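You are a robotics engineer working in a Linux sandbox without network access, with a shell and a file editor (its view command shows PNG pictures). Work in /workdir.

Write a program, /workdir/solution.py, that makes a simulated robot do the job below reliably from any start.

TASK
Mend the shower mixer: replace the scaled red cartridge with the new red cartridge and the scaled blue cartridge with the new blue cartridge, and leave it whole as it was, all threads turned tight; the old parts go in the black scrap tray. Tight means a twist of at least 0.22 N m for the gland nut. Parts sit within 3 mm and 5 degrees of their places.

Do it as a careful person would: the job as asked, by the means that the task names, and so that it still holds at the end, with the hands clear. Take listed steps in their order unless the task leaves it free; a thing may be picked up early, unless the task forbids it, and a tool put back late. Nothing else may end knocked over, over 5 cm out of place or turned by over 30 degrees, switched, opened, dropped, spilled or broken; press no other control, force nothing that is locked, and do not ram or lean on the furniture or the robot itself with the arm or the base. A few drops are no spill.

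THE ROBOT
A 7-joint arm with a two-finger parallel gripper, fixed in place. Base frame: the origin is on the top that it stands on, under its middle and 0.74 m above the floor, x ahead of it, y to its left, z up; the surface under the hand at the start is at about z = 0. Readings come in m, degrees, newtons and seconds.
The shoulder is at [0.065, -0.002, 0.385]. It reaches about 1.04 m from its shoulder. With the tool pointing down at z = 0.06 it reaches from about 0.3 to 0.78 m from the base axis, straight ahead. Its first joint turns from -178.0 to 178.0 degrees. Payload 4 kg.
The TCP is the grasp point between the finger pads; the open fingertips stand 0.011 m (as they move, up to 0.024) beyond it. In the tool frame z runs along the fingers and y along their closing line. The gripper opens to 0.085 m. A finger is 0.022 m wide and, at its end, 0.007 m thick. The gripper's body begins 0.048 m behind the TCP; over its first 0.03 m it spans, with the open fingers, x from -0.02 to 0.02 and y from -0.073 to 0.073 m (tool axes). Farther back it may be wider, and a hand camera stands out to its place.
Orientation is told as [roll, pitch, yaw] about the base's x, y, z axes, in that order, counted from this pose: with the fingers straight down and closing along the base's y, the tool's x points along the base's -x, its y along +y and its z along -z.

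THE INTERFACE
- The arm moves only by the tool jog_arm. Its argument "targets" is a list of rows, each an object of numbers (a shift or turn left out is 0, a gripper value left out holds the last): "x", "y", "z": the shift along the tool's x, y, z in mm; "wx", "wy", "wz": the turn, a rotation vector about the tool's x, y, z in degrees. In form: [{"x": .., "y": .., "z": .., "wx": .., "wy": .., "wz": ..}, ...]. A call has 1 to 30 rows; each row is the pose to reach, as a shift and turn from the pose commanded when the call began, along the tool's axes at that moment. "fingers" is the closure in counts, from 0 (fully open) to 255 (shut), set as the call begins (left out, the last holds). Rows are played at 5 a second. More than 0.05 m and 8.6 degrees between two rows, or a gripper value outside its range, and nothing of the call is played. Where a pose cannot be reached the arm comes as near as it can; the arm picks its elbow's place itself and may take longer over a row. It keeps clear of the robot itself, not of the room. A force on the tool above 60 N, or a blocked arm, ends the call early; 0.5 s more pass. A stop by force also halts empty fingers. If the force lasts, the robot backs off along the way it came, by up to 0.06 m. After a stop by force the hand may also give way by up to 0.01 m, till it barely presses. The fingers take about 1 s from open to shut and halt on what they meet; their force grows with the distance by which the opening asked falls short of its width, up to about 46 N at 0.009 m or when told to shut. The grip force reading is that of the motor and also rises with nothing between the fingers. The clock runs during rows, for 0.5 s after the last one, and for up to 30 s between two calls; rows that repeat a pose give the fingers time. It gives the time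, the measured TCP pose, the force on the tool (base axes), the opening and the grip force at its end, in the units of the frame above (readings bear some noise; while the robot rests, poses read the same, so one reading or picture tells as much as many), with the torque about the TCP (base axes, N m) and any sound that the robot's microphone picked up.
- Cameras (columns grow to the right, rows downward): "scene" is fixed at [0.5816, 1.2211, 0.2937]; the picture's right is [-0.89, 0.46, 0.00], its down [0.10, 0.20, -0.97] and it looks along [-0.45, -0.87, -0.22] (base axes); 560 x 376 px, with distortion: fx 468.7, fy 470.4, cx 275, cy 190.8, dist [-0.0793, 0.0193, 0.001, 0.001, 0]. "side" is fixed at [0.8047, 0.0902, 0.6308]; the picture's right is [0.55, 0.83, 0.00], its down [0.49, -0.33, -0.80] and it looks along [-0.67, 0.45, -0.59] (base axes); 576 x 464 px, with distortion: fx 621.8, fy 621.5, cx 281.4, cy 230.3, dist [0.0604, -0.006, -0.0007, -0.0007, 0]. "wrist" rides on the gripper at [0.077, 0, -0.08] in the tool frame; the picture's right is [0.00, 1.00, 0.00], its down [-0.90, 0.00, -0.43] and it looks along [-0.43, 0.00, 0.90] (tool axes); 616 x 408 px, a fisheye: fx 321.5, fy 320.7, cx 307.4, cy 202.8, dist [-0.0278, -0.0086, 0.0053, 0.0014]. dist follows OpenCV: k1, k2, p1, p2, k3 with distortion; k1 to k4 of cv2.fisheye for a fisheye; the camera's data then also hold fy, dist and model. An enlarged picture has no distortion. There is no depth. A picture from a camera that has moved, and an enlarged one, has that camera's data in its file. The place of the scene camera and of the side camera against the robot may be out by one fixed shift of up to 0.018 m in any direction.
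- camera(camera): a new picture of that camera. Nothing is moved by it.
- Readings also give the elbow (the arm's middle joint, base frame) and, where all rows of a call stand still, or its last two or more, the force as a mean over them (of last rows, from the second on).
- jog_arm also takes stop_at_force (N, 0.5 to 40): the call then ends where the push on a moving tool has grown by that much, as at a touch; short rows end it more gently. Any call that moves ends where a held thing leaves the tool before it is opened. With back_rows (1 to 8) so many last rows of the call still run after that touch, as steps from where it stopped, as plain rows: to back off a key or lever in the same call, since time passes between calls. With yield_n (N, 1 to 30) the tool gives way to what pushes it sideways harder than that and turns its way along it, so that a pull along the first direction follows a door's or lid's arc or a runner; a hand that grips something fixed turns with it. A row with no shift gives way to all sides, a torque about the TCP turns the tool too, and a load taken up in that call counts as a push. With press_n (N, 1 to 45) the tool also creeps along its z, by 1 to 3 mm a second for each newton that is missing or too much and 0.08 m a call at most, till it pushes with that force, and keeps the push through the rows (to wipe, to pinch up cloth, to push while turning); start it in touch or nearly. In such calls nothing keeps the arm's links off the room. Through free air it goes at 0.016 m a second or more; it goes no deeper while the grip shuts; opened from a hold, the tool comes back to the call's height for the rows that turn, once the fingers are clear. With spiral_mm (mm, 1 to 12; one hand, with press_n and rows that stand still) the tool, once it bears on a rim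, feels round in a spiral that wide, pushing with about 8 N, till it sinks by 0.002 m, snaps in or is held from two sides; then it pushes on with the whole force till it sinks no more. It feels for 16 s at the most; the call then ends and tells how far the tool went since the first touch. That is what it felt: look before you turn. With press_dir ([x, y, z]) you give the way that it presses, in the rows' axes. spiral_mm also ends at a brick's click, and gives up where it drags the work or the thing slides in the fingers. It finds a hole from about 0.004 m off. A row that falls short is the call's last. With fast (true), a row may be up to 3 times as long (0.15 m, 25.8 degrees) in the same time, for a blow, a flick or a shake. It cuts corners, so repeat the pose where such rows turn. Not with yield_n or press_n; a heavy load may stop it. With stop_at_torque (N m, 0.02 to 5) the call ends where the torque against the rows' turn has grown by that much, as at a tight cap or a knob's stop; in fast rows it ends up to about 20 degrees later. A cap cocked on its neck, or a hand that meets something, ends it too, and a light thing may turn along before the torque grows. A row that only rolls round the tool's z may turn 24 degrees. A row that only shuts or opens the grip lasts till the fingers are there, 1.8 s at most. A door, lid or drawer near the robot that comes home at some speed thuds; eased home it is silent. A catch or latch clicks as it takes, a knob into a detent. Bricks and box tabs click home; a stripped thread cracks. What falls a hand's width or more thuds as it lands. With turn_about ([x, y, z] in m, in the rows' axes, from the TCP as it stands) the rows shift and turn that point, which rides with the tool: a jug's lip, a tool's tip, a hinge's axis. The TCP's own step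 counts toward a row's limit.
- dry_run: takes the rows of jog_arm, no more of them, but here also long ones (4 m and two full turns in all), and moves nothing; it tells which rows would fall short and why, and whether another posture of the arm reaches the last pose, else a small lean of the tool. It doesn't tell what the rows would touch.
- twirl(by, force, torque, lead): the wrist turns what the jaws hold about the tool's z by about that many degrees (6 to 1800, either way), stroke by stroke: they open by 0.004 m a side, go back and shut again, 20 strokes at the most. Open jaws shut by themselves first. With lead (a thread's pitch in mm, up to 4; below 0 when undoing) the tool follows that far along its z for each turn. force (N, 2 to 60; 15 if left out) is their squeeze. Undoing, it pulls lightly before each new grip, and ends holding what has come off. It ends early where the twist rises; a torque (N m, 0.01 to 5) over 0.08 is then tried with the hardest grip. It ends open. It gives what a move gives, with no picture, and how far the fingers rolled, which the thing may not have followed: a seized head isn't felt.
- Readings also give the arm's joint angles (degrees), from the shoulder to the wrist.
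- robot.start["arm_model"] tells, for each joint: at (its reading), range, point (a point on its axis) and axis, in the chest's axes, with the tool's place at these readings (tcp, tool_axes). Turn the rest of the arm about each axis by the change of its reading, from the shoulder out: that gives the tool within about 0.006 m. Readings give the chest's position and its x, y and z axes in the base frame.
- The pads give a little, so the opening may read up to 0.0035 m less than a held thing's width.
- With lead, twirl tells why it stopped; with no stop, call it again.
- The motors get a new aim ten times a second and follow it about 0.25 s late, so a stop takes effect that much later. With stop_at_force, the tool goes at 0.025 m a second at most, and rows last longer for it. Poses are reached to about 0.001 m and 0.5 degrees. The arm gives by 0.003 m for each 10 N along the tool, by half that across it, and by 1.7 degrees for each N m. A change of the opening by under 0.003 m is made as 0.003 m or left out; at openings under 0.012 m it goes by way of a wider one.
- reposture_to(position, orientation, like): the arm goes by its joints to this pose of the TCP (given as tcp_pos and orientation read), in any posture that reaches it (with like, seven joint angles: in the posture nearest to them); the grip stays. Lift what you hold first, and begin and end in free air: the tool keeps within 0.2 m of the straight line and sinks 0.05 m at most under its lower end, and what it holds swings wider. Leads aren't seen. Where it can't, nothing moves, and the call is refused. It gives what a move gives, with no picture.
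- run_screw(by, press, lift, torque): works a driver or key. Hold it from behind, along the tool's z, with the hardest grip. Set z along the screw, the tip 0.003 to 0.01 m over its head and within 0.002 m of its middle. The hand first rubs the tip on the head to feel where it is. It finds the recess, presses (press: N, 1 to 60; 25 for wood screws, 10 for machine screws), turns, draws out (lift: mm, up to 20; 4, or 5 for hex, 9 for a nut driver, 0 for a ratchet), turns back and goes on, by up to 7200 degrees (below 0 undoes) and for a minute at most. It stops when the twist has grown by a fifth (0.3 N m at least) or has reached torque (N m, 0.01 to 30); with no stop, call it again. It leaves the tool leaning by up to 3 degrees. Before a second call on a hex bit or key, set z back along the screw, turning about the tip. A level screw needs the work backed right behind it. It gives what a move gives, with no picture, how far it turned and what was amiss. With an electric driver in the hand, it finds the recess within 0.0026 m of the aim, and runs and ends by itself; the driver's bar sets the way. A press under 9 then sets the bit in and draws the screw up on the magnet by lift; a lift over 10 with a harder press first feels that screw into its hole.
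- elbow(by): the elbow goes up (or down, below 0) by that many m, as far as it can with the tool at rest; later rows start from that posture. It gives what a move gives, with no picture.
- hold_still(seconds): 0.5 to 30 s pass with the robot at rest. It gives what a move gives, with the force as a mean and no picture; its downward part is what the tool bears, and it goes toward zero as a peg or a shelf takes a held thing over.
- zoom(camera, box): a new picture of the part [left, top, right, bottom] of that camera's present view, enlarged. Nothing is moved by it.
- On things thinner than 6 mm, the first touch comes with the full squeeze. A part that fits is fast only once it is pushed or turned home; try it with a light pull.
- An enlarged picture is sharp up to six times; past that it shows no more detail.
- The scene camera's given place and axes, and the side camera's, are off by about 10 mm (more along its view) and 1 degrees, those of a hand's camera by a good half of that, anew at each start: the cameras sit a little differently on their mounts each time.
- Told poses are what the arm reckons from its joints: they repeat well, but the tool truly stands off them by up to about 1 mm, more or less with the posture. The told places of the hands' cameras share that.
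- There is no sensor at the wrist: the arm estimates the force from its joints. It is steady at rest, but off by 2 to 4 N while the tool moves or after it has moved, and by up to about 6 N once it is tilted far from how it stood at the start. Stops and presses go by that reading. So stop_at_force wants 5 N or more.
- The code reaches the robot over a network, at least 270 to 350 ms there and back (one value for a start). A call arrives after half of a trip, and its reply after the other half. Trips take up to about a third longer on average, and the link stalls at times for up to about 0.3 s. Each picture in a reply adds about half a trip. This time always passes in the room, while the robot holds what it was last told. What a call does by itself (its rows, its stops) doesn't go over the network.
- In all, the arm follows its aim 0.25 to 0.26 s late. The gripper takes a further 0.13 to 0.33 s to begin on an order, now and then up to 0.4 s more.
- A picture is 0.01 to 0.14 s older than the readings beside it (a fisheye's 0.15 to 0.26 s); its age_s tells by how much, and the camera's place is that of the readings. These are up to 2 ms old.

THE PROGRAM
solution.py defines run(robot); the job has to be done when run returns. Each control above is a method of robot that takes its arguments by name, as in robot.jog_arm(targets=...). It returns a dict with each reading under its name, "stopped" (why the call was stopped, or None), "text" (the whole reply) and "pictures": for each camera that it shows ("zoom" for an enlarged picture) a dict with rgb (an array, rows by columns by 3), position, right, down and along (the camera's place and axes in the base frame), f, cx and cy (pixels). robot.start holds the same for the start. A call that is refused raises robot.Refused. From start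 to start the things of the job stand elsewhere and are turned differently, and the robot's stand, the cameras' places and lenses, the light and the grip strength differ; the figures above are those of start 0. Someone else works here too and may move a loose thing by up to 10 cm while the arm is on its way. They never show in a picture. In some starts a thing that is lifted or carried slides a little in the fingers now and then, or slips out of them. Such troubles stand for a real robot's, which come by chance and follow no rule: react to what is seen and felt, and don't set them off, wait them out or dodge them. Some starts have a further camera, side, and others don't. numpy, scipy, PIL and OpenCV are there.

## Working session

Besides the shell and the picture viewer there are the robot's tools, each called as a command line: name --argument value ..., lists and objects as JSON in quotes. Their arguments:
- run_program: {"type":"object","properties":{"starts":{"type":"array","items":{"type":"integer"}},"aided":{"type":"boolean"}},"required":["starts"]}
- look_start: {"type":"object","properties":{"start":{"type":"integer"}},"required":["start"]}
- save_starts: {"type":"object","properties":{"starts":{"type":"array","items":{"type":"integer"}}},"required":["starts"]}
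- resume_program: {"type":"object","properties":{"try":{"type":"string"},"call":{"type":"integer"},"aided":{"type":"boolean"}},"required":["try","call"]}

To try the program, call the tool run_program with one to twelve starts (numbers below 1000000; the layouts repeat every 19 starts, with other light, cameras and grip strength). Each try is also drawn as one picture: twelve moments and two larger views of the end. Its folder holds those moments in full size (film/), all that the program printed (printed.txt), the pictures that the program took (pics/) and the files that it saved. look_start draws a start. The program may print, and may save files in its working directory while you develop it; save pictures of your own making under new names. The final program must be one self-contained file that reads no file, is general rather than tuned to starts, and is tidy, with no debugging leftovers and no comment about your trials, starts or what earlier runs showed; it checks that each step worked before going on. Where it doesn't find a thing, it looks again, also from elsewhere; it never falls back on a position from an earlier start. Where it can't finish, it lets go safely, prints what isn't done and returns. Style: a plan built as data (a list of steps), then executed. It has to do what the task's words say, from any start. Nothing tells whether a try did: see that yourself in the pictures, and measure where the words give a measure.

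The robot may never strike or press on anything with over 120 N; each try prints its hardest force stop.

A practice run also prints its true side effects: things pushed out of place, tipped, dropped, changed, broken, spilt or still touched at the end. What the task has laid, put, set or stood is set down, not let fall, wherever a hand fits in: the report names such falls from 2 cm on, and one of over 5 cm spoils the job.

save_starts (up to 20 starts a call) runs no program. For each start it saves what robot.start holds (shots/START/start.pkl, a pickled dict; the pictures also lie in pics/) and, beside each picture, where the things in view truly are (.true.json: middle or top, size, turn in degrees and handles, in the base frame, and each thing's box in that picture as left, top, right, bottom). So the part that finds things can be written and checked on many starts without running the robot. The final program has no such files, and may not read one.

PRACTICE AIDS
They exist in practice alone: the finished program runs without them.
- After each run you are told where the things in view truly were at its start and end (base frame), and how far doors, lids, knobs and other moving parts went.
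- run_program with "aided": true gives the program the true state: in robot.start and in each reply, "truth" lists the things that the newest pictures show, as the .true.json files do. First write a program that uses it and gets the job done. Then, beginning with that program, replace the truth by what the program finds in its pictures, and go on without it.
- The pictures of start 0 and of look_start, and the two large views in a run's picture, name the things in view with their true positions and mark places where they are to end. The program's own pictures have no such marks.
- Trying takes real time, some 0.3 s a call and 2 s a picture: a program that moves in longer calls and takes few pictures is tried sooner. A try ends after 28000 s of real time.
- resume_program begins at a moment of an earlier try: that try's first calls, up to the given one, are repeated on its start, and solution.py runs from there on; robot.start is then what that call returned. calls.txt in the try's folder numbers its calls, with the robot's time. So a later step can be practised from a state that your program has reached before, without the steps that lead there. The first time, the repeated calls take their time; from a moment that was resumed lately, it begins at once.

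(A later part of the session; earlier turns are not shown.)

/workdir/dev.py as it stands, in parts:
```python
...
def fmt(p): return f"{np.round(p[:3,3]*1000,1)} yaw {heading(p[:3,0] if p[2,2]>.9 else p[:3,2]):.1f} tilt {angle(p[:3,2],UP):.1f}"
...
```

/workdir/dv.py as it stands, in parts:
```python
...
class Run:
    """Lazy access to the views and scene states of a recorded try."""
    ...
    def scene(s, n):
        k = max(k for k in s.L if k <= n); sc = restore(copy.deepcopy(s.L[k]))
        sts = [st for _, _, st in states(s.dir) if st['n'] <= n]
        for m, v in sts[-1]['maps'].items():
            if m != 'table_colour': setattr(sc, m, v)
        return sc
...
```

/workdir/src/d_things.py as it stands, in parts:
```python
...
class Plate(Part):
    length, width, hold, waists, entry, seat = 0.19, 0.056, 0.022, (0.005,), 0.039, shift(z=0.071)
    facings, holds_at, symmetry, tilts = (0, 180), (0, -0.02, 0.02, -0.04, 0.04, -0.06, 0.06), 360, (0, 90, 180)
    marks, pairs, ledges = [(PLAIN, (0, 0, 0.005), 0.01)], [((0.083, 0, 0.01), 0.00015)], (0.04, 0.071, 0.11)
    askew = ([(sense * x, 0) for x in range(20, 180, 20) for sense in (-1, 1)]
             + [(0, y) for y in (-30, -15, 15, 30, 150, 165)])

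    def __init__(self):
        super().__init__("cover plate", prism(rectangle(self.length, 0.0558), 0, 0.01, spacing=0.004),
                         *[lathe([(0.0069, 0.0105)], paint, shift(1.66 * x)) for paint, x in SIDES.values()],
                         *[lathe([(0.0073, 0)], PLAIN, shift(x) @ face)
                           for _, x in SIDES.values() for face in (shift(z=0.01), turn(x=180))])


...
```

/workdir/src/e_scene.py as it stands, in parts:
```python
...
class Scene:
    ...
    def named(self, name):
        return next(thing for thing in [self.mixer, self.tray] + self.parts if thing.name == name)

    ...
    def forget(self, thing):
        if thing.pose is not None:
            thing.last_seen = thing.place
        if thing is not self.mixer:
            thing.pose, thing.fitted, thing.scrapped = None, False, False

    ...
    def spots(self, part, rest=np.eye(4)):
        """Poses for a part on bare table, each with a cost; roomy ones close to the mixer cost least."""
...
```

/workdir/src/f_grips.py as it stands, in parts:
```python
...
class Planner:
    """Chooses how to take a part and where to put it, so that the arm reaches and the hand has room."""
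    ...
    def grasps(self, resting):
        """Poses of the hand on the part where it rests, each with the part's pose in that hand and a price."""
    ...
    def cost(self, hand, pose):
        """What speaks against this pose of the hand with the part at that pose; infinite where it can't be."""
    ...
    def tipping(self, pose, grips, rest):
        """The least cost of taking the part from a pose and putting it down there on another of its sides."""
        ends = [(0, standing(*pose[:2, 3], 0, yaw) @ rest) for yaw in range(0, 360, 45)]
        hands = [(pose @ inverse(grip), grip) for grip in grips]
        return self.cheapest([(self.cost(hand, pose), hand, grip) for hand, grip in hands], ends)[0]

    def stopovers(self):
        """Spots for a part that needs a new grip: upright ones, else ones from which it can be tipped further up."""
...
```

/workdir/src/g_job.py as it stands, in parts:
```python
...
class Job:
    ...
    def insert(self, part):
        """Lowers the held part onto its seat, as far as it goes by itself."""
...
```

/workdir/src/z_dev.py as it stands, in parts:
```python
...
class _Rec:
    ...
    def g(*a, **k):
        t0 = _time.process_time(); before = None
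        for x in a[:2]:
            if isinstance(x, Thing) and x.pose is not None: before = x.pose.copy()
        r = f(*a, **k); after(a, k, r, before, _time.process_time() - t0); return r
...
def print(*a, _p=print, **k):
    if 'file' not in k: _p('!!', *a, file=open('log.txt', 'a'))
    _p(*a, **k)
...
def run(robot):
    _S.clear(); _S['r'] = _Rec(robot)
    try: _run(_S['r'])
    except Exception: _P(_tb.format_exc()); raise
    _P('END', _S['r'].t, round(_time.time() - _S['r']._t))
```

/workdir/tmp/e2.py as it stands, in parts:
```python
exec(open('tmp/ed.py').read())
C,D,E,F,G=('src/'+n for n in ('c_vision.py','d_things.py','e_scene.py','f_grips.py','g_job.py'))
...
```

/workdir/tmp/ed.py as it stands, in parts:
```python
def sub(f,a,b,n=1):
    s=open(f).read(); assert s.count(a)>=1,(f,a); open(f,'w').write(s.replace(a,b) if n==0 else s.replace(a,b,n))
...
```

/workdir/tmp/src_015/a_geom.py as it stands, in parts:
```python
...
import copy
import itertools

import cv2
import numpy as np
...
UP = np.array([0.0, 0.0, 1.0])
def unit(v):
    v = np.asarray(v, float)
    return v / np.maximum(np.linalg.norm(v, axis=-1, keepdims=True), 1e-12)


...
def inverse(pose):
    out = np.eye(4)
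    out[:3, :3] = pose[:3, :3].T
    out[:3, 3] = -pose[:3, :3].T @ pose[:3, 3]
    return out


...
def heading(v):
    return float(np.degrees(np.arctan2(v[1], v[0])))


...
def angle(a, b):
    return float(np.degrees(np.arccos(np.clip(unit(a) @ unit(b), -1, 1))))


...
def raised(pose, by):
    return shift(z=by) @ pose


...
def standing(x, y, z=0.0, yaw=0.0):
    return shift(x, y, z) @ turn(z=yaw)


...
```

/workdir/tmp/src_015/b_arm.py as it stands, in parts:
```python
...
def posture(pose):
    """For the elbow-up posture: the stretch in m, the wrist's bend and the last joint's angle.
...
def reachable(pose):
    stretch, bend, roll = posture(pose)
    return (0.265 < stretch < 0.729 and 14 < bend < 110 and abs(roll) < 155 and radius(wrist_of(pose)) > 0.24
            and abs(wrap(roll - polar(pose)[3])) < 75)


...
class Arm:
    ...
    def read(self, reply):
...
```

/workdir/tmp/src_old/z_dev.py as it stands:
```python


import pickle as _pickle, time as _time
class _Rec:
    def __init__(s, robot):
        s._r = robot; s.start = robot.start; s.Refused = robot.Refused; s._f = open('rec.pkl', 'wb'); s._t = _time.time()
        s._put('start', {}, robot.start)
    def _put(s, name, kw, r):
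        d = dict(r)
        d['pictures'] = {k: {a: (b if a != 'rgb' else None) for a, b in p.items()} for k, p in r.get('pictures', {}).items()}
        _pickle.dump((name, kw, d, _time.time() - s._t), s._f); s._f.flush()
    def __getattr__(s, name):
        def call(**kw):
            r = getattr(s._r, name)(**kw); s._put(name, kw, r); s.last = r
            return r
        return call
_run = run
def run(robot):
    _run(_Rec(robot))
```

View /workdir/tmp/g.png

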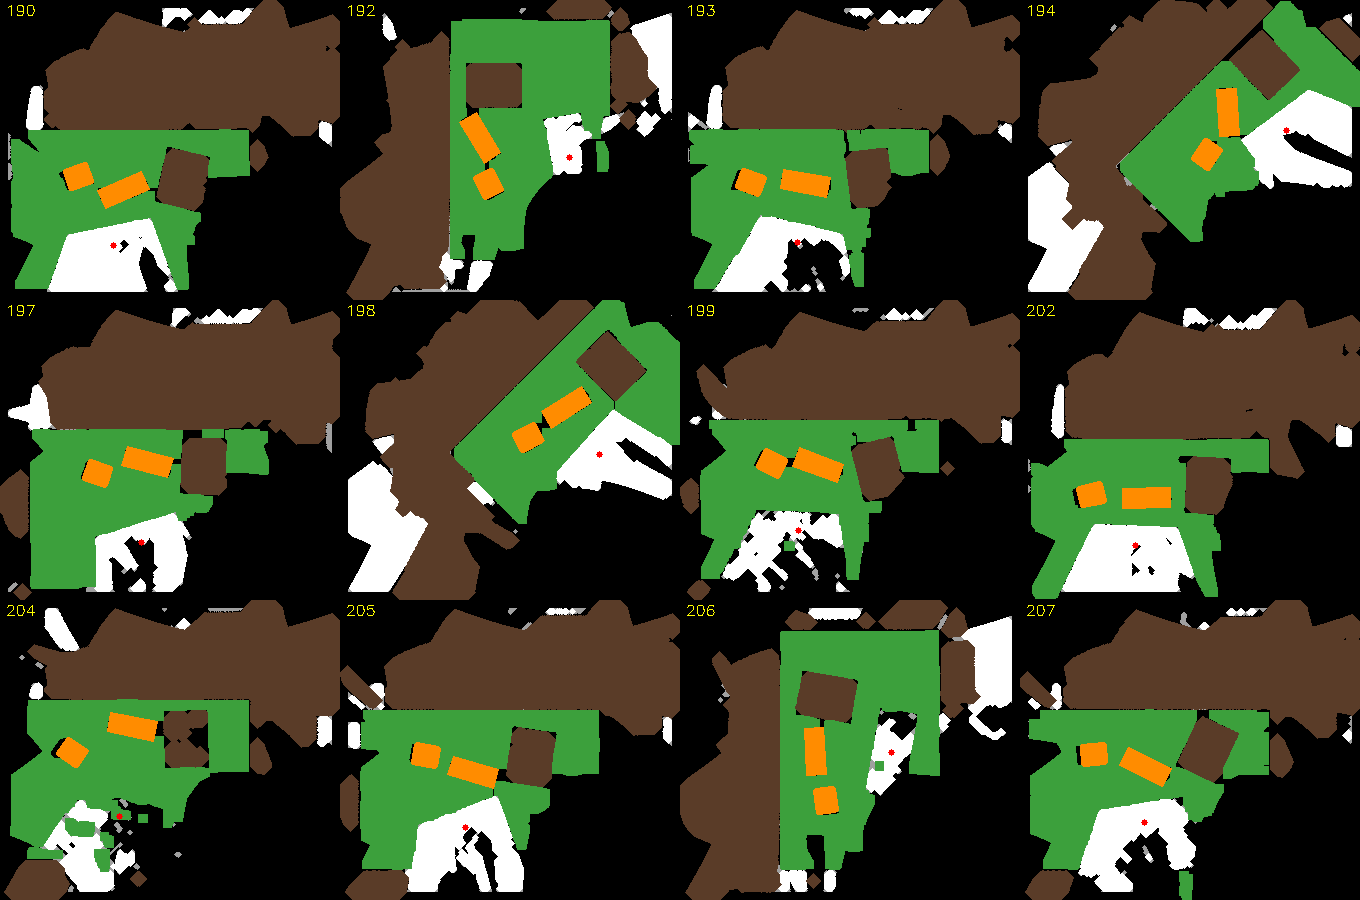

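```bash
cd /workdir; (timeout 300 python3 -u mock.py v 0.01 5 2>&1 | while IFS= read -r l; do echo "$(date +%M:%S) $l"; done > tmp/mock_a.txt) & (timeout 300 python3 -u mock.py v 0 3 2>&1 | while IFS= read -r l; do echo "$(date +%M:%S) $l"; done > tmp/mock_b.txt); wait; head -60 tmp/mock_a.txt; head -30 tmp/mock_b.txt
```

```text
21:34      down red handle [252.5 427.5   0. ] yaw 150.0 tilt 0.0 lean 0
21:36      down blue handle [297.5 337.5   0. ] yaw 120.0 tilt 0.0 lean 0
21:36    DROP cover plate [587.7 584.2  10. ] yaw 84.8 tilt 180.0 0.79 48
21:36 remove cover plate: the load slipped
22:09      down cover plate [582.4 352.5  10. ] yaw -114.5 tilt 180.0 lean 20
22:42      down cover plate [582.5 352.4  10. ] yaw 65.9 tilt 180.0 lean 0
23:16      down cover plate [582.5 352.5  10. ] yaw -132.7 tilt 180.0 lean 0
23:49      down cover plate [582.5 352.5  10. ] yaw -132.6 tilt 180.0 lean 0
23:49 remove cover plate: no grip on the cover plate suits its place
24:22      down cover plate [582.5 352.5  10. ] yaw -132.5 tilt 180.0 lean 0
24:55      down cover plate [582.5 352.5  10. ] yaw -132.5 tilt 180.0 lean 0
25:29      down cover plate [582.5 352.4  10. ] yaw -132.4 tilt 180.0 lean 0
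26:00      down cover plate [582.5 352.5  10. ] yaw -132.0 tilt 180.0 lean 0
26:00 remove cover plate: no grip on the cover plate suits its place
21:35      down red handle [162.5 337.5   0. ] yaw 90.0 tilt 0.0 lean 0
21:37      down blue handle [267.5 322.5   0. ] yaw 60.0 tilt 0.0 lean 0
21:37      down cover plate [357.5 487.5   0. ] yaw 75.0 tilt 0.0 lean 0
21:38      down red gland nut [ 72.5 352.5   0. ] yaw -90.0 tilt 0.0 lean 0
21:41      down scaled red cartridge [231.1 768.6   4. ] yaw 135.0 tilt 0.0 lean 20
21:43      down blue gland nut [ 72.5 352.5   0. ] yaw -60.0 tilt 0.0 lean 0
21:45      down scaled blue cartridge [249.  815.3   4. ] yaw 135.0 tilt 0.0 lean 30
21:49      down new blue cartridge [112.9 637.5  17.3] yaw -0.0 tilt 99.5 lean 0
21:53      down new blue cartridge [342.5 337.5   0. ] yaw 150.0 tilt 0.0 lean 60
21:55 The mixer is mended.
21:55 3 t 847 calls 280 pics 61 cpu 24 worst [np.float64(0.019), 9, 154] []
```

```bash
cd /workdir; cat > tmp/d4.py <<'E'
import sys; sys.path.insert(0,'.')
from dv import *
r=Run('015_start197'); sc=r.scene(275); p=sc.named('cover plate'); sc.forget(p)
p.pose=standing(.234,.491,0,43)@p.rests[2]
pl=Planner(sc,p)
for rest,before in zip(p.rests[1:],p.rests):
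    G=list(pl.grasps(rest)); print(len(G),[(round((inverse(g))[0,3],3),round(angle(h[:3,2],-UP)),round(angle(g[2,:3],-before[2,:3]))) for h,g,_ in G if angle(g[2,:3],-before[2,:3])<62][:40])
import cProfile
cProfile.run('S=pl.stopovers()',sort='cumtime')
print([(round(c,1),round(angle(q[:3,2],UP))) for c,q in S[::40]])
E
python3 tmp/d4.py | cut -c1-1200 | (head -22; tail -1)
```

```text
154 [(np.float64(-0.005), 60, 30), (np.float64(-0.006), 55, 35), (np.float64(-0.006), 50, 40), (np.float64(-0.007), 45, 45), (np.float64(-0.007), 45, 45), (np.float64(-0.006), 50, 40), (np.float64(-0.006), 55, 35), (np.float64(-0.005), 60, 30), (np.float64(-0.025), 60, 30), (np.float64(-0.026), 55, 35), (np.float64(-0.026), 50, 40), (np.float64(-0.027), 45, 45), (np.float64(-0.027), 45, 45), (np.float64(-0.026), 50, 40), (np.float64(-0.026), 55, 35), (np.float64(-0.025), 60, 30), (np.float64(0.015), 60, 30), (np.float64(0.014), 55, 35), (np.float64(0.014), 50, 40), (np.float64(0.013), 45, 45), (np.float64(0.013), 45, 45), (np.float64(0.014), 50, 40), (np.float64(0.014), 55, 35), (np.float64(0.015), 60, 30), (np.float64(-0.045), 60, 30), (np.float64(-0.046), 55, 35), (np.float64(-0.046), 50, 40), (np.float64(-0.047), 45, 45), (np.float64(-0.048), 40, 50), (np.float64(-0.048), 35, 55), (np.float64(-0.048), 35, 55), (np.float64(-0.048), 40, 50), (np.float64(-0.047), 45, 45), (np.float64(-0.046), 50, 40), (np.float64(-0.046), 55, 35), (np.float64(-0.045), 60, 30), (np.float64(0.035), 60, 30), (np.float64(0.034), 55, 35), (np.float64(0.034), 50, 40), (np.float64(0.033), 45, 45)]
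330 [(np.float64(-0.008), 55, 35), (np.float64(-0.008), 50, 40), (np.float64(-0.007), 45, 45), (np.float64(-0.006), 40, 50), (np.float64(-0.006), 35, 55), (np.float64(-0.005), 30, 60), (np.float64(-0.005), 30, 60), (np.float64(-0.006), 35, 55), (np.float64(-0.006), 40, 50), (np.float64(-0.007), 45, 45), (np.float64(-0.008), 50, 40), (np.float64(-0.008), 55, 35), (np.float64(-0.028), 55, 35), (np.float64(-0.028), 50, 40), (np.float64(-0.027), 45, 45), (np.float64(-0.026), 40, 50), (np.float64(-0.026), 35, 55), (np.float64(-0.025), 30, 60), (np.float64(-0.025), 30, 60), (np.float64(-0.026), 35, 55), (np.float64(-0.026), 40, 50), (np.float64(-0.027), 45, 45), (np.float64(-0.028), 50, 40), (np.float64(-0.028), 55, 35), (np.float64(0.012), 55, 35), (np.float64(0.012), 50, 40), (np.float64(0.013), 45, 45), (np.float64(0.014), 40, 50), (np.float64(0.014), 35, 55), (np.float64(0.015), 30, 60), (np.float64(0.015), 30, 60), (np.float64(0.014), 35, 55), (np.float64(0.014), 40, 50), (np.float64(0.013), 45, 45), (np.float64(0.012), 50, 40), (np.float64(0.012), 55, 35), (np.float64(-0.049), 60, 30), (np.float64(-0.048), 55, 35), (np.float64(-0.048), 50, 40), (np.float64(-0.047), 45, 45)]
         11319218 function calls in 10.854 seconds

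   Ordered by: cumulative time

   ncalls  tottime  percall  cumtime  percall filename:lineno(function)
        1    0.000    0.000   10.854   10.854 {built-in method builtins.exec}
        1    0.000    0.000   10.854   10.854 <string>:1(<module>)
        1    0.005    0.005   10.854   10.854 <string>:1196(stopovers)
      160    0.030    0.000   10.550    0.066 <string>:1190(tipping)
    40600    0.287    0.000   10.297    0.000 <string>:1166(cost)
    55072    0.106    0.000    7.067    0.000 <string>:147(reachable)
      160    0.006    0.000    6.857    0.043 <string>:1222(cheapest)
     3535    0.058    0.000    6.847    0.002 <string>:1211(place)
    62959    0.699    0.000    4.432    0.000 <string>:132(posture)
   198922    0.728    0.000    4.128    0.000 <string>:70(angle)
   492723    1.160    0.000    3.286    0.000 <string>:16(unit)
    31920    0.288    0.000    2.847    0.000 <string>:153(polar)
   620332    1.446    0.000    2.439    0.000 _linalg.py:2623(norm)
   297062    0.235    0.000    1.314    0.000 fromnumeric.py:2241(clip)
   297134    0.130    0.000    1.082    0.000 fromnumeric.py:51(_wrapfunc)
[(np.float64(0.7), 0), (np.float64(1.4), 0), (np.float64(1.7), 0), (np.float64(2.0), 0), (np.float64(2.5), 0), (np.float64(3.1), 0), (np.float64(24.7), 180), (np.float64(26.4), 180), (np.float64(inf), 90), (np.float64(inf), 90)]
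```

```bash
cd /workdir; cat > tmp/d4.py <<'E'
import sys; sys.path.insert(0,'.')
from dv import *
r=Run('015_start197'); sc=r.scene(275); p=sc.named('cover plate'); sc.forget(p)
p.pose=standing(.234,.491,0,43)@p.rests[2]
pl=Planner(sc,p); rest,before=p.rests[1],p.rests[0]
G=[g for h,g,_ in pl.grasps(rest) if angle(g[2,:3],-before[2,:3])<62]
S=sc.spots(p,rest); print(len(S))
for price,pose in S[:12:3]:
    print(price,fmt(pose))
    for g in G:
        h=pose@inverse(g)
        if inverse(g)[0,3]<-.055: print('  ',round(angle(h[:3,2],-UP)),round(h[2,0],2),np.round(h[:3,3],3),pl.cost(h,pose),reachable(h),reachable(raised(h,.145)),np.round(posture(h),2),np.round(posture(raised(h,.145)),2))
print(sorted(pl.tipping(pose,G,before) for _,pose in S[:100:4]))
E
python3 tmp/d4.py | cut -c1-1200
```

```text
408
0.5251454940201559 [217.5 472.5  95. ] yaw 0.0 tilt 90.0
   60 -0.87 [0.231 0.472 0.16 ] 4.491417168030619 True True [  0.65  98.23 -35.09] [  0.65 108.02 -43.76]
   55 -0.82 [0.231 0.472 0.161] 2.9275310280496525 True True [  0.64  93.38 -35.17] [  0.64 104.48 -44.02]
   50 -0.77 [0.23  0.472 0.161] 2.7633542761091703 True True [  0.62  88.49 -35.64] [  0.64 100.84 -44.56]
   45 -0.71 [0.23  0.472 0.162] 2.5988287952802427 True True [  0.61  83.59 -36.5 ] [  0.63  97.14 -45.39]
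   40 -0.64 [0.229 0.472 0.163] 2.433930353840537 True True [  0.6   78.68 -37.77] [  0.62  93.38 -46.53]
   35 -0.57 [0.228 0.472 0.163] 2.2686738634309798 True True [  0.59  73.8  -39.5 ] [  0.61  89.6  -48.02]
   30 -0.5 [0.228 0.472 0.164] 2.1031224796354286 True True [  0.57  68.96 -41.73] [  0.6   85.82 -49.88]
   30 0.5 [0.228 0.472 0.164] 1.8848180609395506 True True [  0.57  68.96 138.27] [  0.6   85.82 130.12]
   35 0.57 [0.228 0.472 0.163] 1.9860842378471235 True True [  0.59  73.8  140.5 ] [  0.61  89.6  131.98]
   40 0.64 [0.229 0.472 0.163] 2.084621413685869 True True [  0.6   78.68 142.23] [  0.62  93.38 133.47]
   45 0.71 [0.23  0.472 0.162] 2.1806315334274795 True True [  0.61  83.59 143.5 ] [  0.63  97.14 134.61]
   50 0.77 [0.23  0.472 0.161] 2.2742822424920535 True True [  0.62  88.49 144.36] [  0.64 100.84 135.44]
   55 0.82 [0.231 0.472 0.161] 2.365703885185689 True True [  0.64  93.38 144.83] [  0.64 104.48 135.98]
   60 0.87 [0.231 0.472 0.16 ] 2.454986569988251 True True [  0.65  98.23 144.91] [  0.65 108.02 136.24]
0.5251454940201559 [219. 469.  95.] yaw 45.0 tilt 90.0
   60 -0.87 [0.229 0.479 0.16 ] inf False False [  0.76 141.2  -27.36] [  0.76 150.94 -36.33]
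   55 -0.82 [0.228 0.478 0.161] inf False False [  0.75 138.18 -26.18] [  0.75 148.34 -33.82]
   50 -0.77 [0.228 0.478 0.161] inf False False [  0.73 126.3  -21.51] [  0.74 145.65 -31.79]
   45 -0.71 [0.228 0.477 0.162] inf False False [  0.71 115.02 -18.93] [  0.72 131.71 -24.44]
   40 -0.64 [0.227 0.477 0.163] inf True False [  0.69 105.97 -17.81] [  0.71 122.75 -22.1 ]
   35 -0.57 [0.227 0.477 0.163] inf True False [  0.67  97.69 -17.33] [  0.69 114.89 -20.95]
   30 -0.5 [0.226 0.476 0.164] 2.0838860836389492 True True [  0.65  89.78 -17.28] [  0.67 107.49 -20.42]
   30 0.5 [0.226 0.476 0.164] inf False False [  0.65  89.78 162.72] [  0.67 107.49 159.58]
   35 0.57 [0.227 0.477 0.163] inf False False [  0.67  97.69 162.67] [  0.69 114.89 159.05]
   40 0.64 [0.227 0.477 0.163] inf False False [  0.69 105.97 162.19] [  0.71 122.75 157.9 ]
   45 0.71 [0.228 0.477 0.162] inf False False [  0.71 115.02 161.07] [  0.72 131.71 155.56]
   50 0.77 [0.228 0.478 0.161] inf False False [  0.73 126.3  158.49] [  0.74 145.65 148.21]
   55 0.82 [0.228 0.478 0.161] inf False False [  0.75 138.18 153.82] [  0.75 148.34 146.18]
   60 0.87 [0.229 0.479 0.16 ] inf False False [  0.76 141.2  152.64] [  0.76 150.94 143.67]
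0.5251454940201559 [222.5 467.5  95. ] yaw 90.0 tilt 90.0
   60 -0.87 [0.223 0.481 0.16 ] inf False False [  0.77 142.86  20.47] [  0.77 152.98  27.67]
   55 -0.82 [0.223 0.481 0.161] inf False False [  0.75 139.7   19.48] [  0.76 150.15  25.5 ]
   50 -0.77 [0.223 0.48  0.161] inf False False [  0.74 136.48  18.71] [  0.75 147.26  23.78]
   45 -0.71 [0.223 0.48  0.162] inf False False [  0.72 118.77  14.46] [  0.73 137.36  19.5 ]
   40 -0.64 [0.223 0.479 0.163] inf True False [  0.7  108.73  13.35] [  0.72 126.12  16.76]
   35 -0.57 [0.223 0.478 0.163] inf True False [ 0.68 99.89 12.87] [  0.7  117.41  15.62]
   30 -0.5 [0.223 0.477 0.164] 2.0820709294930495 True True [ 0.65 91.6  12.75] [  0.68 109.48  15.09]
   30 0.5 [0.223 0.477 0.164] inf False False [   0.65   91.6  -167.25] [   0.68  109.48 -164.91]
   35 0.57 [0.223 0.478 0.163] inf False False [   0.68   99.89 -167.13] [   0.7   117.41 -164.38]
   40 0.64 [0.223 0.479 0.163] inf False False [   0.7   108.73 -166.65] [   0.72  126.12 -163.24]
   45 0.71 [0.223 0.48  0.162] inf False False [   0.72  118.77 -165.54] [   0.73  137.36 -160.5 ]
   50 0.77 [0.223 0.48  0.161] inf False False [   0.74  136.48 -161.29] [   0.75  147.26 -156.22]
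   55 0.82 [0.223 0.481 0.161] inf False False [   0.75  139.7  -160.52] [   0.76  150.15 -154.5 ]
   60 0.87 [0.223 0.481 0.16 ] inf False False [   0.77  142.86 -159.53] [   0.77  152.98 -152.33]
0.5251454940201559 [226. 469.  95.] yaw 135.0 tilt 90.0
   60 -0.87 [0.216 0.479 0.16 ] inf True False [  0.67 104.83  35.26] [  0.67 114.64  43.48]
   55 -0.82 [0.217 0.478 0.161] inf True False [ 0.66 99.55 34.68] [  0.67 110.76  42.98]
   50 -0.77 [0.217 0.478 0.161] 2.762347201142577 True True [ 0.65 94.25 34.56] [  0.66 106.76  42.81]
   45 -0.71 [0.218 0.477 0.162] 2.5972853020637117 True True [ 0.63 88.93 34.88] [  0.65 102.65  42.99]
   40 -0.64 [0.218 0.477 0.163] 2.4318222523749538 True True [ 0.62 83.61 35.62] [ 0.64 98.45 43.51]
   35 -0.57 [0.218 0.477 0.163] 2.2659333488959037 True True [ 0.6  78.29 36.8 ] [ 0.63 94.2  44.41]
   30 -0.5 [0.219 0.476 0.164] 2.09963999626644 True True [ 0.59 72.99 38.47] [ 0.62 89.91 45.7 ]
   30 0.5 [0.219 0.476 0.164] 1.896966963888995 True True [   0.59   72.99 -141.53] [   0.62   89.91 -134.3 ]
   35 0.57 [0.218 0.477 0.163] 1.9962737411401563 True True [   0.6    78.29 -143.2 ] [   0.63   94.2  -135.59]
   40 0.64 [0.218 0.477 0.163] 2.0928540317973283 True True [   0.62   83.61 -144.38] [   0.64   98.45 -136.49]
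   45 0.71 [0.218 0.477 0.162] 2.1868728644058724 True True [   0.63   88.93 -145.12] [   0.65  102.65 -137.01]
   50 0.77 [0.217 0.478 0.161] 2.278439349780378 True True [   0.65   94.25 -145.44] [   0.66  106.76 -137.19]
   55 0.82 [0.217 0.478 0.161] inf True False [   0.66   99.55 -145.32] [   0.67  110.76 -137.02]
   60 0.87 [0.216 0.479 0.16 ] inf True False [   0.67  104.83 -144.74] [   0.67  114.64 -136.52]
[inf, inf, inf, inf, inf, inf, inf, inf, inf, inf, inf, inf, inf, inf, inf, inf, inf, inf, inf, inf, inf, inf, inf, inf, inf]
```

```bash
cd /workdir; sed -i 's/0.19, 0.056, 0.022, (0.005,), 0.039/0.19, 0.056, 0.022, (0.012,), 0.039/' src/d_things.py; python3 - <<'E'
exec(open('tmp/ed.py').read())
A,B='src/a_geom.py','src/b_arm.py'
sub(A,"    return float(np.degrees(np.arccos(np.clip(unit(a) @ unit(b), -1, 1))))","    return math.degrees(math.acos(max(-1, min(1, a @ b / math.sqrt((a @ a) * (b @ b))))))")
sub(A,"    return float(np.degrees(np.arctan2(v[1], v[0])))","    return math.degrees(math.atan2(v[1], v[0]))")
sub(A,"import itertools\n","import itertools\nimport math\n")
E
(timeout 500 python3 -u mock.py q 0.01 5 0 7 2>&1 | while IFS= read -r l; do echo "$(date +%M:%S) $l"; done > tmp/mock_a.txt) & (timeout 500 python3 -u mock.py q 0.01 4 2 8 2>&1 | while IFS= read -r l; do echo "$(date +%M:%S) $l"; done > tmp/mock_b.txt); wait; head -70 tmp/mock_a.txt; head -70 tmp/mock_b.txt
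```

```text
27:31    DROP cover plate [587.7 584.2  10. ] yaw 84.8 tilt 180.0 0.79 48
27:31 remove cover plate: the load slipped
27:53      down cover plate [582.4 352.5  10. ] yaw -114.5 tilt 180.0 lean 20
28:14      down cover plate [540.  378.2  95. ] yaw 120.0 tilt 90.0 lean 60
28:18    DROP scaled red cartridge [243.5 670.7  17.3] yaw -63.6 tilt 99.5 0.7 75
28:18 scrap scaled red cartridge: the load slipped
28:19      down scaled red cartridge [457.7 708.   21.3] yaw -151.0 tilt 99.5 lean 14
28:19    DROP new red cartridge [372.  267.3   0. ] yaw -94.5 tilt 0.0 0.41 41
28:19 fit new red cartridge: the load slipped
28:20    DROP new red cartridge [215.6 344.5  17.3] yaw 113.8 tilt 99.5 0.38 66
28:20 fit new red cartridge: the load slipped
28:26    DROP scaled blue cartridge [130.7 552.8   0. ] yaw 150.7 tilt 0.0 0.56 83
28:26 scrap scaled blue cartridge: the load slipped
28:27    DROP cover plate [441.9 265.7  10. ] yaw -65.8 tilt 180.0 0.47 35
28:27 fit cover plate: the load slipped
28:44    DROP cover plate [455.  269.2  10. ] yaw -24.6 tilt 180.0 0.48 34
28:44 fit cover plate: the load slipped
29:05      down cover plate [524.9 333.3  95. ] yaw 120.0 tilt 90.0 lean 60
29:17    DROP cover plate [579.6 384.9  10. ] yaw -108.4 tilt 180.0 0.65 37
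29:17 fit cover plate: the load slipped
29:35      down cover plate [525.  333.1  95. ] yaw 120.0 tilt 90.0 lean 60
29:46    DROP cover plate [599.1 465.2  10. ] yaw -150.3 tilt 180.0 0.71 41
29:46 fit cover plate: the load slipped
30:06      down cover plate [537.4 412.5  10. ] yaw 148.5 tilt 180.0 lean 5
30:22    DROP cover plate [499.8 258.2  10. ] yaw -97.4 tilt 180.0 0.51 30
30:22 fit cover plate: the load slipped
30:43      down cover plate [477.5 307.5  10. ] yaw -136.6 tilt 180.0 lean 0
31:02      down cover plate [525.  333.1  95. ] yaw 120.0 tilt 90.0 lean 60
31:14    DROP cover plate [549.7 376.8  10. ] yaw -20.6 tilt 180.0 0.62 38
31:14 fit cover plate: the load slipped
31:33      down cover plate [525.  333.1  95. ] yaw 120.0 tilt 90.0 lean 60
31:44 The mixer is mended.
31:44 5 t 1664 calls 510 pics 165 cpu 256 worst [np.float64(0.014), 9, 153] []
31:47    DROP blue handle [372.3 510.8  21. ] yaw 44.7 tilt 90.0 0.6 59
31:47 remove blue handle: the load slipped
31:50      down blue handle [318.5 578.1  21. ] yaw -60.0 tilt 90.0 lean 0
31:52    DROP cover plate [511.5 375.9  10. ] yaw 107.5 tilt 180.0 0.59 40
31:52 remove cover plate: the load slipped
32:13      down cover plate [376.9 455.   95. ] yaw 150.0 tilt 90.0 lean 60
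32:20    DROP scaled blue cartridge [ 84.  685.2  17.3] yaw 173.3 tilt 99.5 0.69 88
32:20 scrap scaled blue cartridge: the load slipped
32:21      down scaled blue cartridge [261.5 718.3  21.3] yaw 109.0 tilt 99.5 lean 21
32:21    DROP blue gland nut [113.8 689.4  19.5] yaw -62.7 tilt 90.0 0.69 86
32:21 fit blue gland nut: the load slipped
32:21 fit blue gland nut: there is no way to take the blue gland nut
32:22 fit blue gland nut: there is no way to take the blue gland nut
32:22 fit blue gland nut: there is no way to take the blue gland nut
32:22 fit blue gland nut: there is no way to take the blue gland nut
32:22 fit blue gland nut: there is no way to take the blue gland nut
32:22 fit blue gland nut: there is no way to take the blue gland nut
32:22 fit blue gland nut: there is no way to take the blue gland nut
32:22 Not done: fit blue gland nut; tighten blue gland nut; fit cover plate; fit red handle; fit blue handle; inspect scrap tray; inspect mixer
32:22 0 t 829 calls 258 pics 88 cpu 38 worst [np.float64(0.009), 9, 150] ['cover plate', 'red handle', 'blue handle', 'blue gland nut']
32:24    DROP red handle [511.4 403.2  21. ] yaw 91.8 tilt 90.0 0.61 42
32:24 remove red handle: the load slipped
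32:27      down red handle [453.5 351.9  21. ] yaw 60.0 tilt 90.0 lean 0
32:29    DROP cover plate [133.5 502.8  10. ] yaw -177.2 tilt 180.0 0.51 82
32:29 remove cover plate: the load slipped
32:39      down cover plate [226.8 455.   95. ] yaw 150.0 tilt 90.0 lean 45
32:41    DROP red gland nut [188.2 283.   22. ] yaw 76.6 tilt 180.0 0.31 66
32:41 fit red gland nut: the load slipped
32:42 fit red gland nut: there is no way to take the red gland nut
32:42 fit red gland nut: there is no way to take the red gland nut
32:42 fit red gland nut: there is no way to take the red gland nut
32:42 fit red gland nut: there is no way to take the red gland nut
32:43 fit red gland nut: there is no way to take the red gland nut
32:43 fit red gland nut: there is no way to take the red gland nut
32:43 fit red gland nut: there is no way to take the red gland nut
32:43 Not done: fit red gland nut; tighten red gland nut; remove blue gland nut; scrap scaled blue cartridge; fit new blue cartridge; fit blue gland nut; tighten blue gland nut; fit cover plate; fit red handle; fit blue handle; inspect scrap tray; inspect mixer
32:43 7 t 522 calls 159 pics 68 cpu 20 worst [np.float64(0.033), 9, 153] ['cover plate', 'red handle', 'red gland nut', 'blue handle', 'scaled blue cartridge', 'new blue cartridge']
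27:36    DROP cover plate [596.2 283.3  10. ] yaw 40.7 tilt 180.0 0.61 28
27:36 fit cover plate: the load slipped
27:48      down cover plate [550.  236.8  95. ] yaw -60.0 tilt 90.0 lean 60
27:57    DROP cover plate [651.  348.4  10. ] yaw -77.1 tilt 180.0 0.69 31
27:57 fit cover plate: the load slipped
28:11      down cover plate [550.  236.8  95. ] yaw -60.0 tilt 90.0 lean 35
28:20 The mixer is mended.
28:20 4 t 1006 calls 326 pics 82 cpu 52 worst [np.float64(0.025), 9, 150] []
28:27    DROP new blue cartridge [607.2 518.9  17.3] yaw 160.5 tilt 99.5 0.75 43
28:27 fit new blue cartridge: the load slipped
28:27 fit new blue cartridge: there is no way to take the new blue cartridge
28:28 fit new blue cartridge: there is no way to take the new blue cartridge
28:28 fit new blue cartridge: there is no way to take the new blue cartridge
28:29 fit new blue cartridge: there is no way to take the new blue cartridge
28:29 fit new blue cartridge: there is no way to take the new blue cartridge
28:29 fit new blue cartridge: there is no way to take the new blue cartridge
28:30 fit new blue cartridge: there is no way to take the new blue cartridge
28:30 Not done: fit new blue cartridge; fit blue gland nut; tighten blue gland nut; fit cover plate; fit red handle; fit blue handle; inspect scrap tray; inspect mixer
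28:30 2 t 585 calls 191 pics 60 cpu 10 worst [np.float64(0.032), 9, 151] ['cover plate', 'red handle', 'blue handle', 'blue gland nut', 'new blue cartridge']
28:37    DROP cover plate [371.7  31.2  10. ] yaw -172.9 tilt 180.0 0.31 6
28:37 fit cover plate: the load slipped
28:56      down cover plate [717.5  97.5  10. ] yaw 89.8 tilt 180.0 lean 0
29:16      down cover plate [555.  318.1  95. ] yaw 120.0 tilt 90.0 lean 40
29:26    DROP cover plate [755.3  97.2  10. ] yaw -145.6 tilt 180.0 0.7 8
29:26 fit cover plate: the load slipped
29:42      down cover plate [550.  326.8  95. ] yaw -60.0 tilt 90.0 lean 60
29:51    DROP cover plate [858.2  16.6  10. ] yaw -54.9 tilt 180.0 0.8 1
29:51 fit cover plate: the load slipped
30:11      down cover plate [717.5  97.5  10. ] yaw 91.8 tilt 180.0 lean 30
30:28      down cover plate [555.  318.1  95. ] yaw 120.0 tilt 90.0 lean 60
30:37    DROP cover plate [804.2 132.8  10. ] yaw -98.5 tilt 180.0 0.76 10
30:37 fit cover plate: the load slipped
30:54      down cover plate [550.  326.8  95. ] yaw -60.0 tilt 90.0 lean 50
31:03    DROP cover plate [761.8 114.2  10. ] yaw -80.7 tilt 180.0 0.71 9
31:03 fit cover plate: the load slipped
31:21      down cover plate [549.9 326.8  95. ] yaw -60.0 tilt 90.0 lean 60
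31:30    DROP cover plate [789.4  70.8  10. ] yaw 177.6 tilt 180.0 0.73 6
31:30 fit cover plate: the load slipped
31:46      down cover plate [ 624.9 -221.8   95. ] yaw 60.0 tilt 90.0 lean 60
31:54    DROP cover plate [804.9 204.9  10. ] yaw 162.7 tilt 180.0 0.77 15
31:54 fit cover plate: the load slipped
32:10      down cover plate [555.  318.2  95. ] yaw 120.0 tilt 90.0 lean 60
32:19 The mixer is mended.
32:19 8 t 1665 calls 504 pics 145 cpu 229 worst [np.float64(0.007), 9, 154] []
```

```bash
cd /workdir; ls; wc -l src/*.py; cat build.sh; ls runs | tail -20
```

```text
bench.py
build.sh
dev.py
dims.py
dv.py
lib0.py
mock.py
mont.py
pics
rec.py
runs
shots
solution.py
src
start0
t1.py
t2.py
t3.py
t4.py
tmp
  104 src/a_geom.py
  174 src/b_arm.py
  313 src/c_vision.py
  135 src/d_things.py
  378 src/e_scene.py
  137 src/f_grips.py
  516 src/g_job.py
   67 src/x_exp.py
   18 src/y_drop.py
   83 src/z_dev.py
 1925 total
#!/bin/bash
cd /workdir; if [ "$1" = final ]; then cat src/[a-h]_*.py > solution.py; else cat src/[a-h]_*.py src/z_dev.py $@ > solution.py; fi; python3 -c "import solution" && wc -l solution.py; rm -rf __pycache__
012_start123
012_start124
012_start125
012_start127
012_start130
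012_start132
013_start124
014_start124
015_start190
015_start192
015_start193
015_start194
015_start197
015_start198
015_start199
015_start202
015_start204
015_start205
015_start206
015_start207
```

```bash
cd /workdir; cat src/a_geom.py src/b_arm.py
```

```text
import contextlib
import copy
import itertools
import math

import cv2
import numpy as np
from scipy import ndimage
from scipy.optimize import least_squares
from scipy.spatial.transform import Rotation

# ---------------------------------------------------------------- geometry

UP = np.array([0.0, 0.0, 1.0])


def unit(v):
    v = np.asarray(v, float)
    return v / np.maximum(np.linalg.norm(v, axis=-1, keepdims=True), 1e-12)


def shift(x=0.0, y=0.0, z=0.0):
    pose = np.eye(4)
    pose[:3, 3] = x, y, z
    return pose


def turn(x=0.0, y=0.0, z=0.0):
    """The pose that turns by a rotation vector in degrees."""
    pose = np.eye(4)
    pose[:3, :3] = cv2.Rodrigues(np.radians([float(x), float(y), float(z)]))[0]
    return pose


def inverse(pose):
    out = np.eye(4)
    out[:3, :3] = pose[:3, :3].T
    out[:3, 3] = -pose[:3, :3].T @ pose[:3, 3]
    return out


def apply(pose, points):
    return np.asarray(points, float) @ pose[:3, :3].T + pose[:3, 3]


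def rotvec(pose):
    return Rotation.from_matrix(pose[:3, :3]).as_rotvec(degrees=True)


def twist(six):
    """The pose for a shift in m and a turn in degrees."""
    return shift(*six[:3]) @ turn(*six[3:])


def untwist(pose):
    return np.r_[pose[:3, 3], rotvec(pose)]


def heading(v):
    return math.degrees(math.atan2(v[1], v[0]))


def direction(degrees):
    return np.array([np.cos(np.radians(degrees)), np.sin(np.radians(degrees)), 0.0])


def wrap(degrees, period=360.0):
    return (degrees + period / 2) % period - period / 2


def angle(a, b):
    return math.degrees(math.acos(max(-1, min(1, a @ b / math.sqrt((a @ a) * (b @ b))))))


def distance(a, b):
    return float(np.linalg.norm(a[:3, 3] - b[:3, 3]))


def raised(pose, by):
    return shift(z=by) @ pose


def at_height(pose, z):
    return raised(pose, z - pose[2, 3])


def lowest(pose, points):
    return float(apply(pose, points)[:, 2].min())


def between(corners):
    """A convex body's corners and points on the lines that join them."""
    return np.vstack([(s * corners[:, None] + (1 - s) * corners[None]).reshape(-1, 3) for s in (0, 0.25, 0.5)])


def standing(x, y, z=0.0, yaw=0.0):
    return shift(x, y, z) @ turn(z=yaw)


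def hand_pose(point, yaw, lean=0.0):
    """Fingers down at a point with the camera towards yaw; they lean towards the camera's side."""
    return shift(*point) @ turn(z=yaw) @ turn(x=180) @ turn(y=lean)


# ---------------------------------------------------------------- the arm

SHOULDER = np.array([0.06, 0.0, 0.385])
UPPER_ARM, FOREARM, WRIST_TO_TCP = 0.4208, 0.3143, 0.3095
FULL_OPENING = 0.085


class Trouble(Exception):
    """A step did not work out as planned."""


def azimuth(point):
    return heading(np.asarray(point)[:2] - SHOULDER[:2])


def radius(point):
    return float(np.linalg.norm(np.asarray(point)[:2] - SHOULDER[:2]))


def around(reach, bearing, z):
    """The point at a distance and a bearing from the arm's first axis."""
    return np.r_[(SHOULDER + reach * direction(bearing))[:2], z]


def wrist_of(pose):
    return pose[:3, 3] - WRIST_TO_TCP * pose[:3, 2]


def posture(pose):
    """For the elbow-up posture: the stretch in m, the wrist's bend and the last joint's angle.

    A hand that points straight down needs no bend to keep its wrist from flipping."""
    reach = wrist_of(pose) - SHOULDER
    stretch = np.linalg.norm(reach)
    line = reach / stretch
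    cosine = np.clip((FOREARM ** 2 + stretch ** 2 - UPPER_ARM ** 2) / (2 * FOREARM * stretch), -1, 1)
    forearm = cosine * line - np.sqrt(1 - cosine ** 2) * unit(UP - line * line[2])
    bend = angle(forearm, pose[:3, 2])
    if angle(pose[:3, 2], -UP) < 3:
        return stretch, max(bend, 20), polar(pose)[3]
    return stretch, bend, heading(forearm @ pose[:3, :3])


def reachable(pose):
    stretch, bend, roll = posture(pose)
    return (0.265 < stretch < 0.729 and 14 < bend < 110 and abs(roll) < 155 and radius(wrist_of(pose)) > 0.24
            and abs(wrap(roll - polar(pose)[3])) < 75)


def polar(pose):
    """The wrist's distance and bearing, the TCP's height, and the hand's roll and tilt against that bearing."""
    wrist = wrist_of(pose)
    local = turn(z=-azimuth(wrist)) @ pose
    tilt = unit([local[1, 2], -local[0, 2]]) * angle(local[:3, 2], -UP)
    return np.r_[radius(wrist), azimuth(wrist), pose[2, 3], heading((turn(*-tilt) @ local)[:3, 0]), tilt]


def from_polar(values):
    reach, bearing, z, roll = values[:4]
    pose = turn(z=bearing) @ turn(*values[4:]) @ turn(z=roll) @ turn(x=180)
    pose[:3, 3] = around(reach, bearing, 0) + WRIST_TO_TCP * pose[:3, 2]
    return at_height(pose, z)


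def glide(start, end):
    """Poses between two sets of polar values that ease in and out."""
    fine = [from_polar(start + s * (end - start)) for s in np.linspace(0, 1, 9)]
    rows = 8 * max(max(distance(a, b) / 0.045, np.linalg.norm(rotvec(inverse(a) @ b)) / 16)
                   for a, b in zip(fine, fine[1:]))
    weights = np.ones(1) if rows < 0.5 else np.r_[0.5, np.ones(int(rows)), 0.5]
    return [from_polar(start + s * (end - start)) for s in np.cumsum(weights) / weights.sum()]


def finger_reach(opening):
    """How far the fingertips stand beyond the TCP."""
    link, shut = 0.0574, -0.101
    sine = shut + opening / 2 / link
    return 0.024 + link * (np.sqrt(1 - sine ** 2) - np.sqrt(1 - shut ** 2))


def counts(opening):
    return int(np.clip(round(255 * (1 - opening / FULL_OPENING)), 0, 255))


class Arm:
    """Moves the robot by poses in the base frame; aim is the commanded pose and pose the measured one."""

    def __init__(self, robot):
        self.robot, self.heard = robot, ""
        self.read(robot.start)
        self.aim = self.pose.copy()

    def read(self, reply):
        self.reply = reply
        self.pose = shift(*reply["tcp_pos"])
        self.pose[:3, :3] = (Rotation.from_euler("xyz", reply["orientation"], degrees=True).as_matrix()
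                             @ np.diag([-1.0, 1.0, -1.0]))
        self.gap, self.joints = reply["finger_gap"], reply["joint angles"]
        self.push, self.twist = reply["force"][2], reply["torque"][2]
        self.heard += str(reply.get("heard", ""))

    def play(self, poses, **options):
        """Runs through the poses; tells whether the arm was stopped on the way."""
        for first in range(0, len(poses), 30):
            start, chunk = self.aim, poses[first:first + 30]
            steps = [untwist(inverse(start) @ pose) * [1000, 1000, 1000, 1, 1, 1] for pose in chunk]
            rows = [dict(zip(("x", "y", "z", "wx", "wy", "wz"), map(float, step))) for step in steps]
            self.read(self.robot.jog_arm(targets=rows, **options))
            if "out of reach" in self.reply["text"]:
                self.aim = self.pose.copy()
                raise Trouble("a pose was out of reach")
            if "left the tool" in self.reply["text"]:
                self.aim = self.pose.copy()
                raise Trouble("the load slipped")
            if self.reply["stopped"]:
                self.aim = self.nearest([start] + chunk)
                return True
            self.aim = self.pose.copy() if "press_n" in options else chunk[-1]
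        return False

    def nearest(self, poses):
        """The pose on a path that lies closest to where the tool has stopped."""
        scale = np.array([1, 1, 1, 0.002, 0.002, 0.002])
        best = 0.004, self.pose.copy()
        for a, b in zip(poses, poses[1:]):
            line, here = (untwist(inverse(a) @ pose) * scale for pose in (b, self.pose))
            s = np.clip(line @ here / max(line @ line, 1e-12), 0, 1)
            if np.linalg.norm(here - s * line) < best[0]:
                best = np.linalg.norm(here - s * line), a @ twist(s * line / scale)
        return best[1]

    def move(self, *goals, **options):
        """Through free air, by way of each goal, turning the way that the last joint allows."""
        poses, here = [], polar(self.aim)
        here[3] = self.joints[6] + wrap(here[3] - self.joints[6])
        for goal in goals:
            there = polar(goal)
            roll = here[3] if abs(wrap(there[3] - here[3])) < 12 else posture(goal)[2]
            there[3] = roll + wrap(there[3] - roll)
            if goal is goals[-1] or np.abs(there - here).max() > 0.001:
                poses += poses[-1:] + glide(here, there)
                here = there
        if self.play(poses, fast=True, **options):
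            raise Trouble(self.reply["stopped"])
        self.reconcile()

    def reconcile(self):
        """In free air the readings scatter about the commanded pose; a wide miss means that a stop has reset it."""
        miss = untwist(inverse(self.aim) @ self.pose)
        wide = np.linalg.norm(miss[:3]) > 0.0012 or np.linalg.norm(miss[3:]) > 0.5
        self.aim = self.aim @ twist(miss * (1 if wide else 0.4))

    def feel(self, goal, force=7, step=0.005, gentle=0.0, **options):
        """Straight up or down to a pose, the last stretch gently; tells whether a touch stopped it."""
        start, end = self.aim[2, 3], goal[2, 3]
        brake = end - np.sign(end - start) * min(gentle, abs(end - start))
        heights = np.r_[np.linspace(start, brake, 1 + int(np.ceil(abs(brake - start) / step)))[1:],
                        np.linspace(brake, end, 1 + int(np.ceil(abs(end - brake) / 0.002)))[1:]]
        return self.play([at_height(goal, height) for height in heights], stop_at_force=force, **options)

    def roll(self, degrees, lead=0.0, step=15, **options):
        """Turns clockwise about the fingers' line, and follows a thread with that lead."""
        turns = np.linspace(0, degrees, 1 + int(np.ceil(abs(degrees) / step)))[1:]
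        return self.play([self.aim @ turn(z=by) @ shift(z=lead * by / 360) for by in turns], **options)

    def grip(self, opening):
        self.read(self.robot.jog_arm(targets=[{}], fingers=counts(opening)))

    def raise_elbow(self):
        if abs(self.joints[2]) > 40:
            self.read(self.robot.elbow(by=0.2))
            self.reconcile()
```

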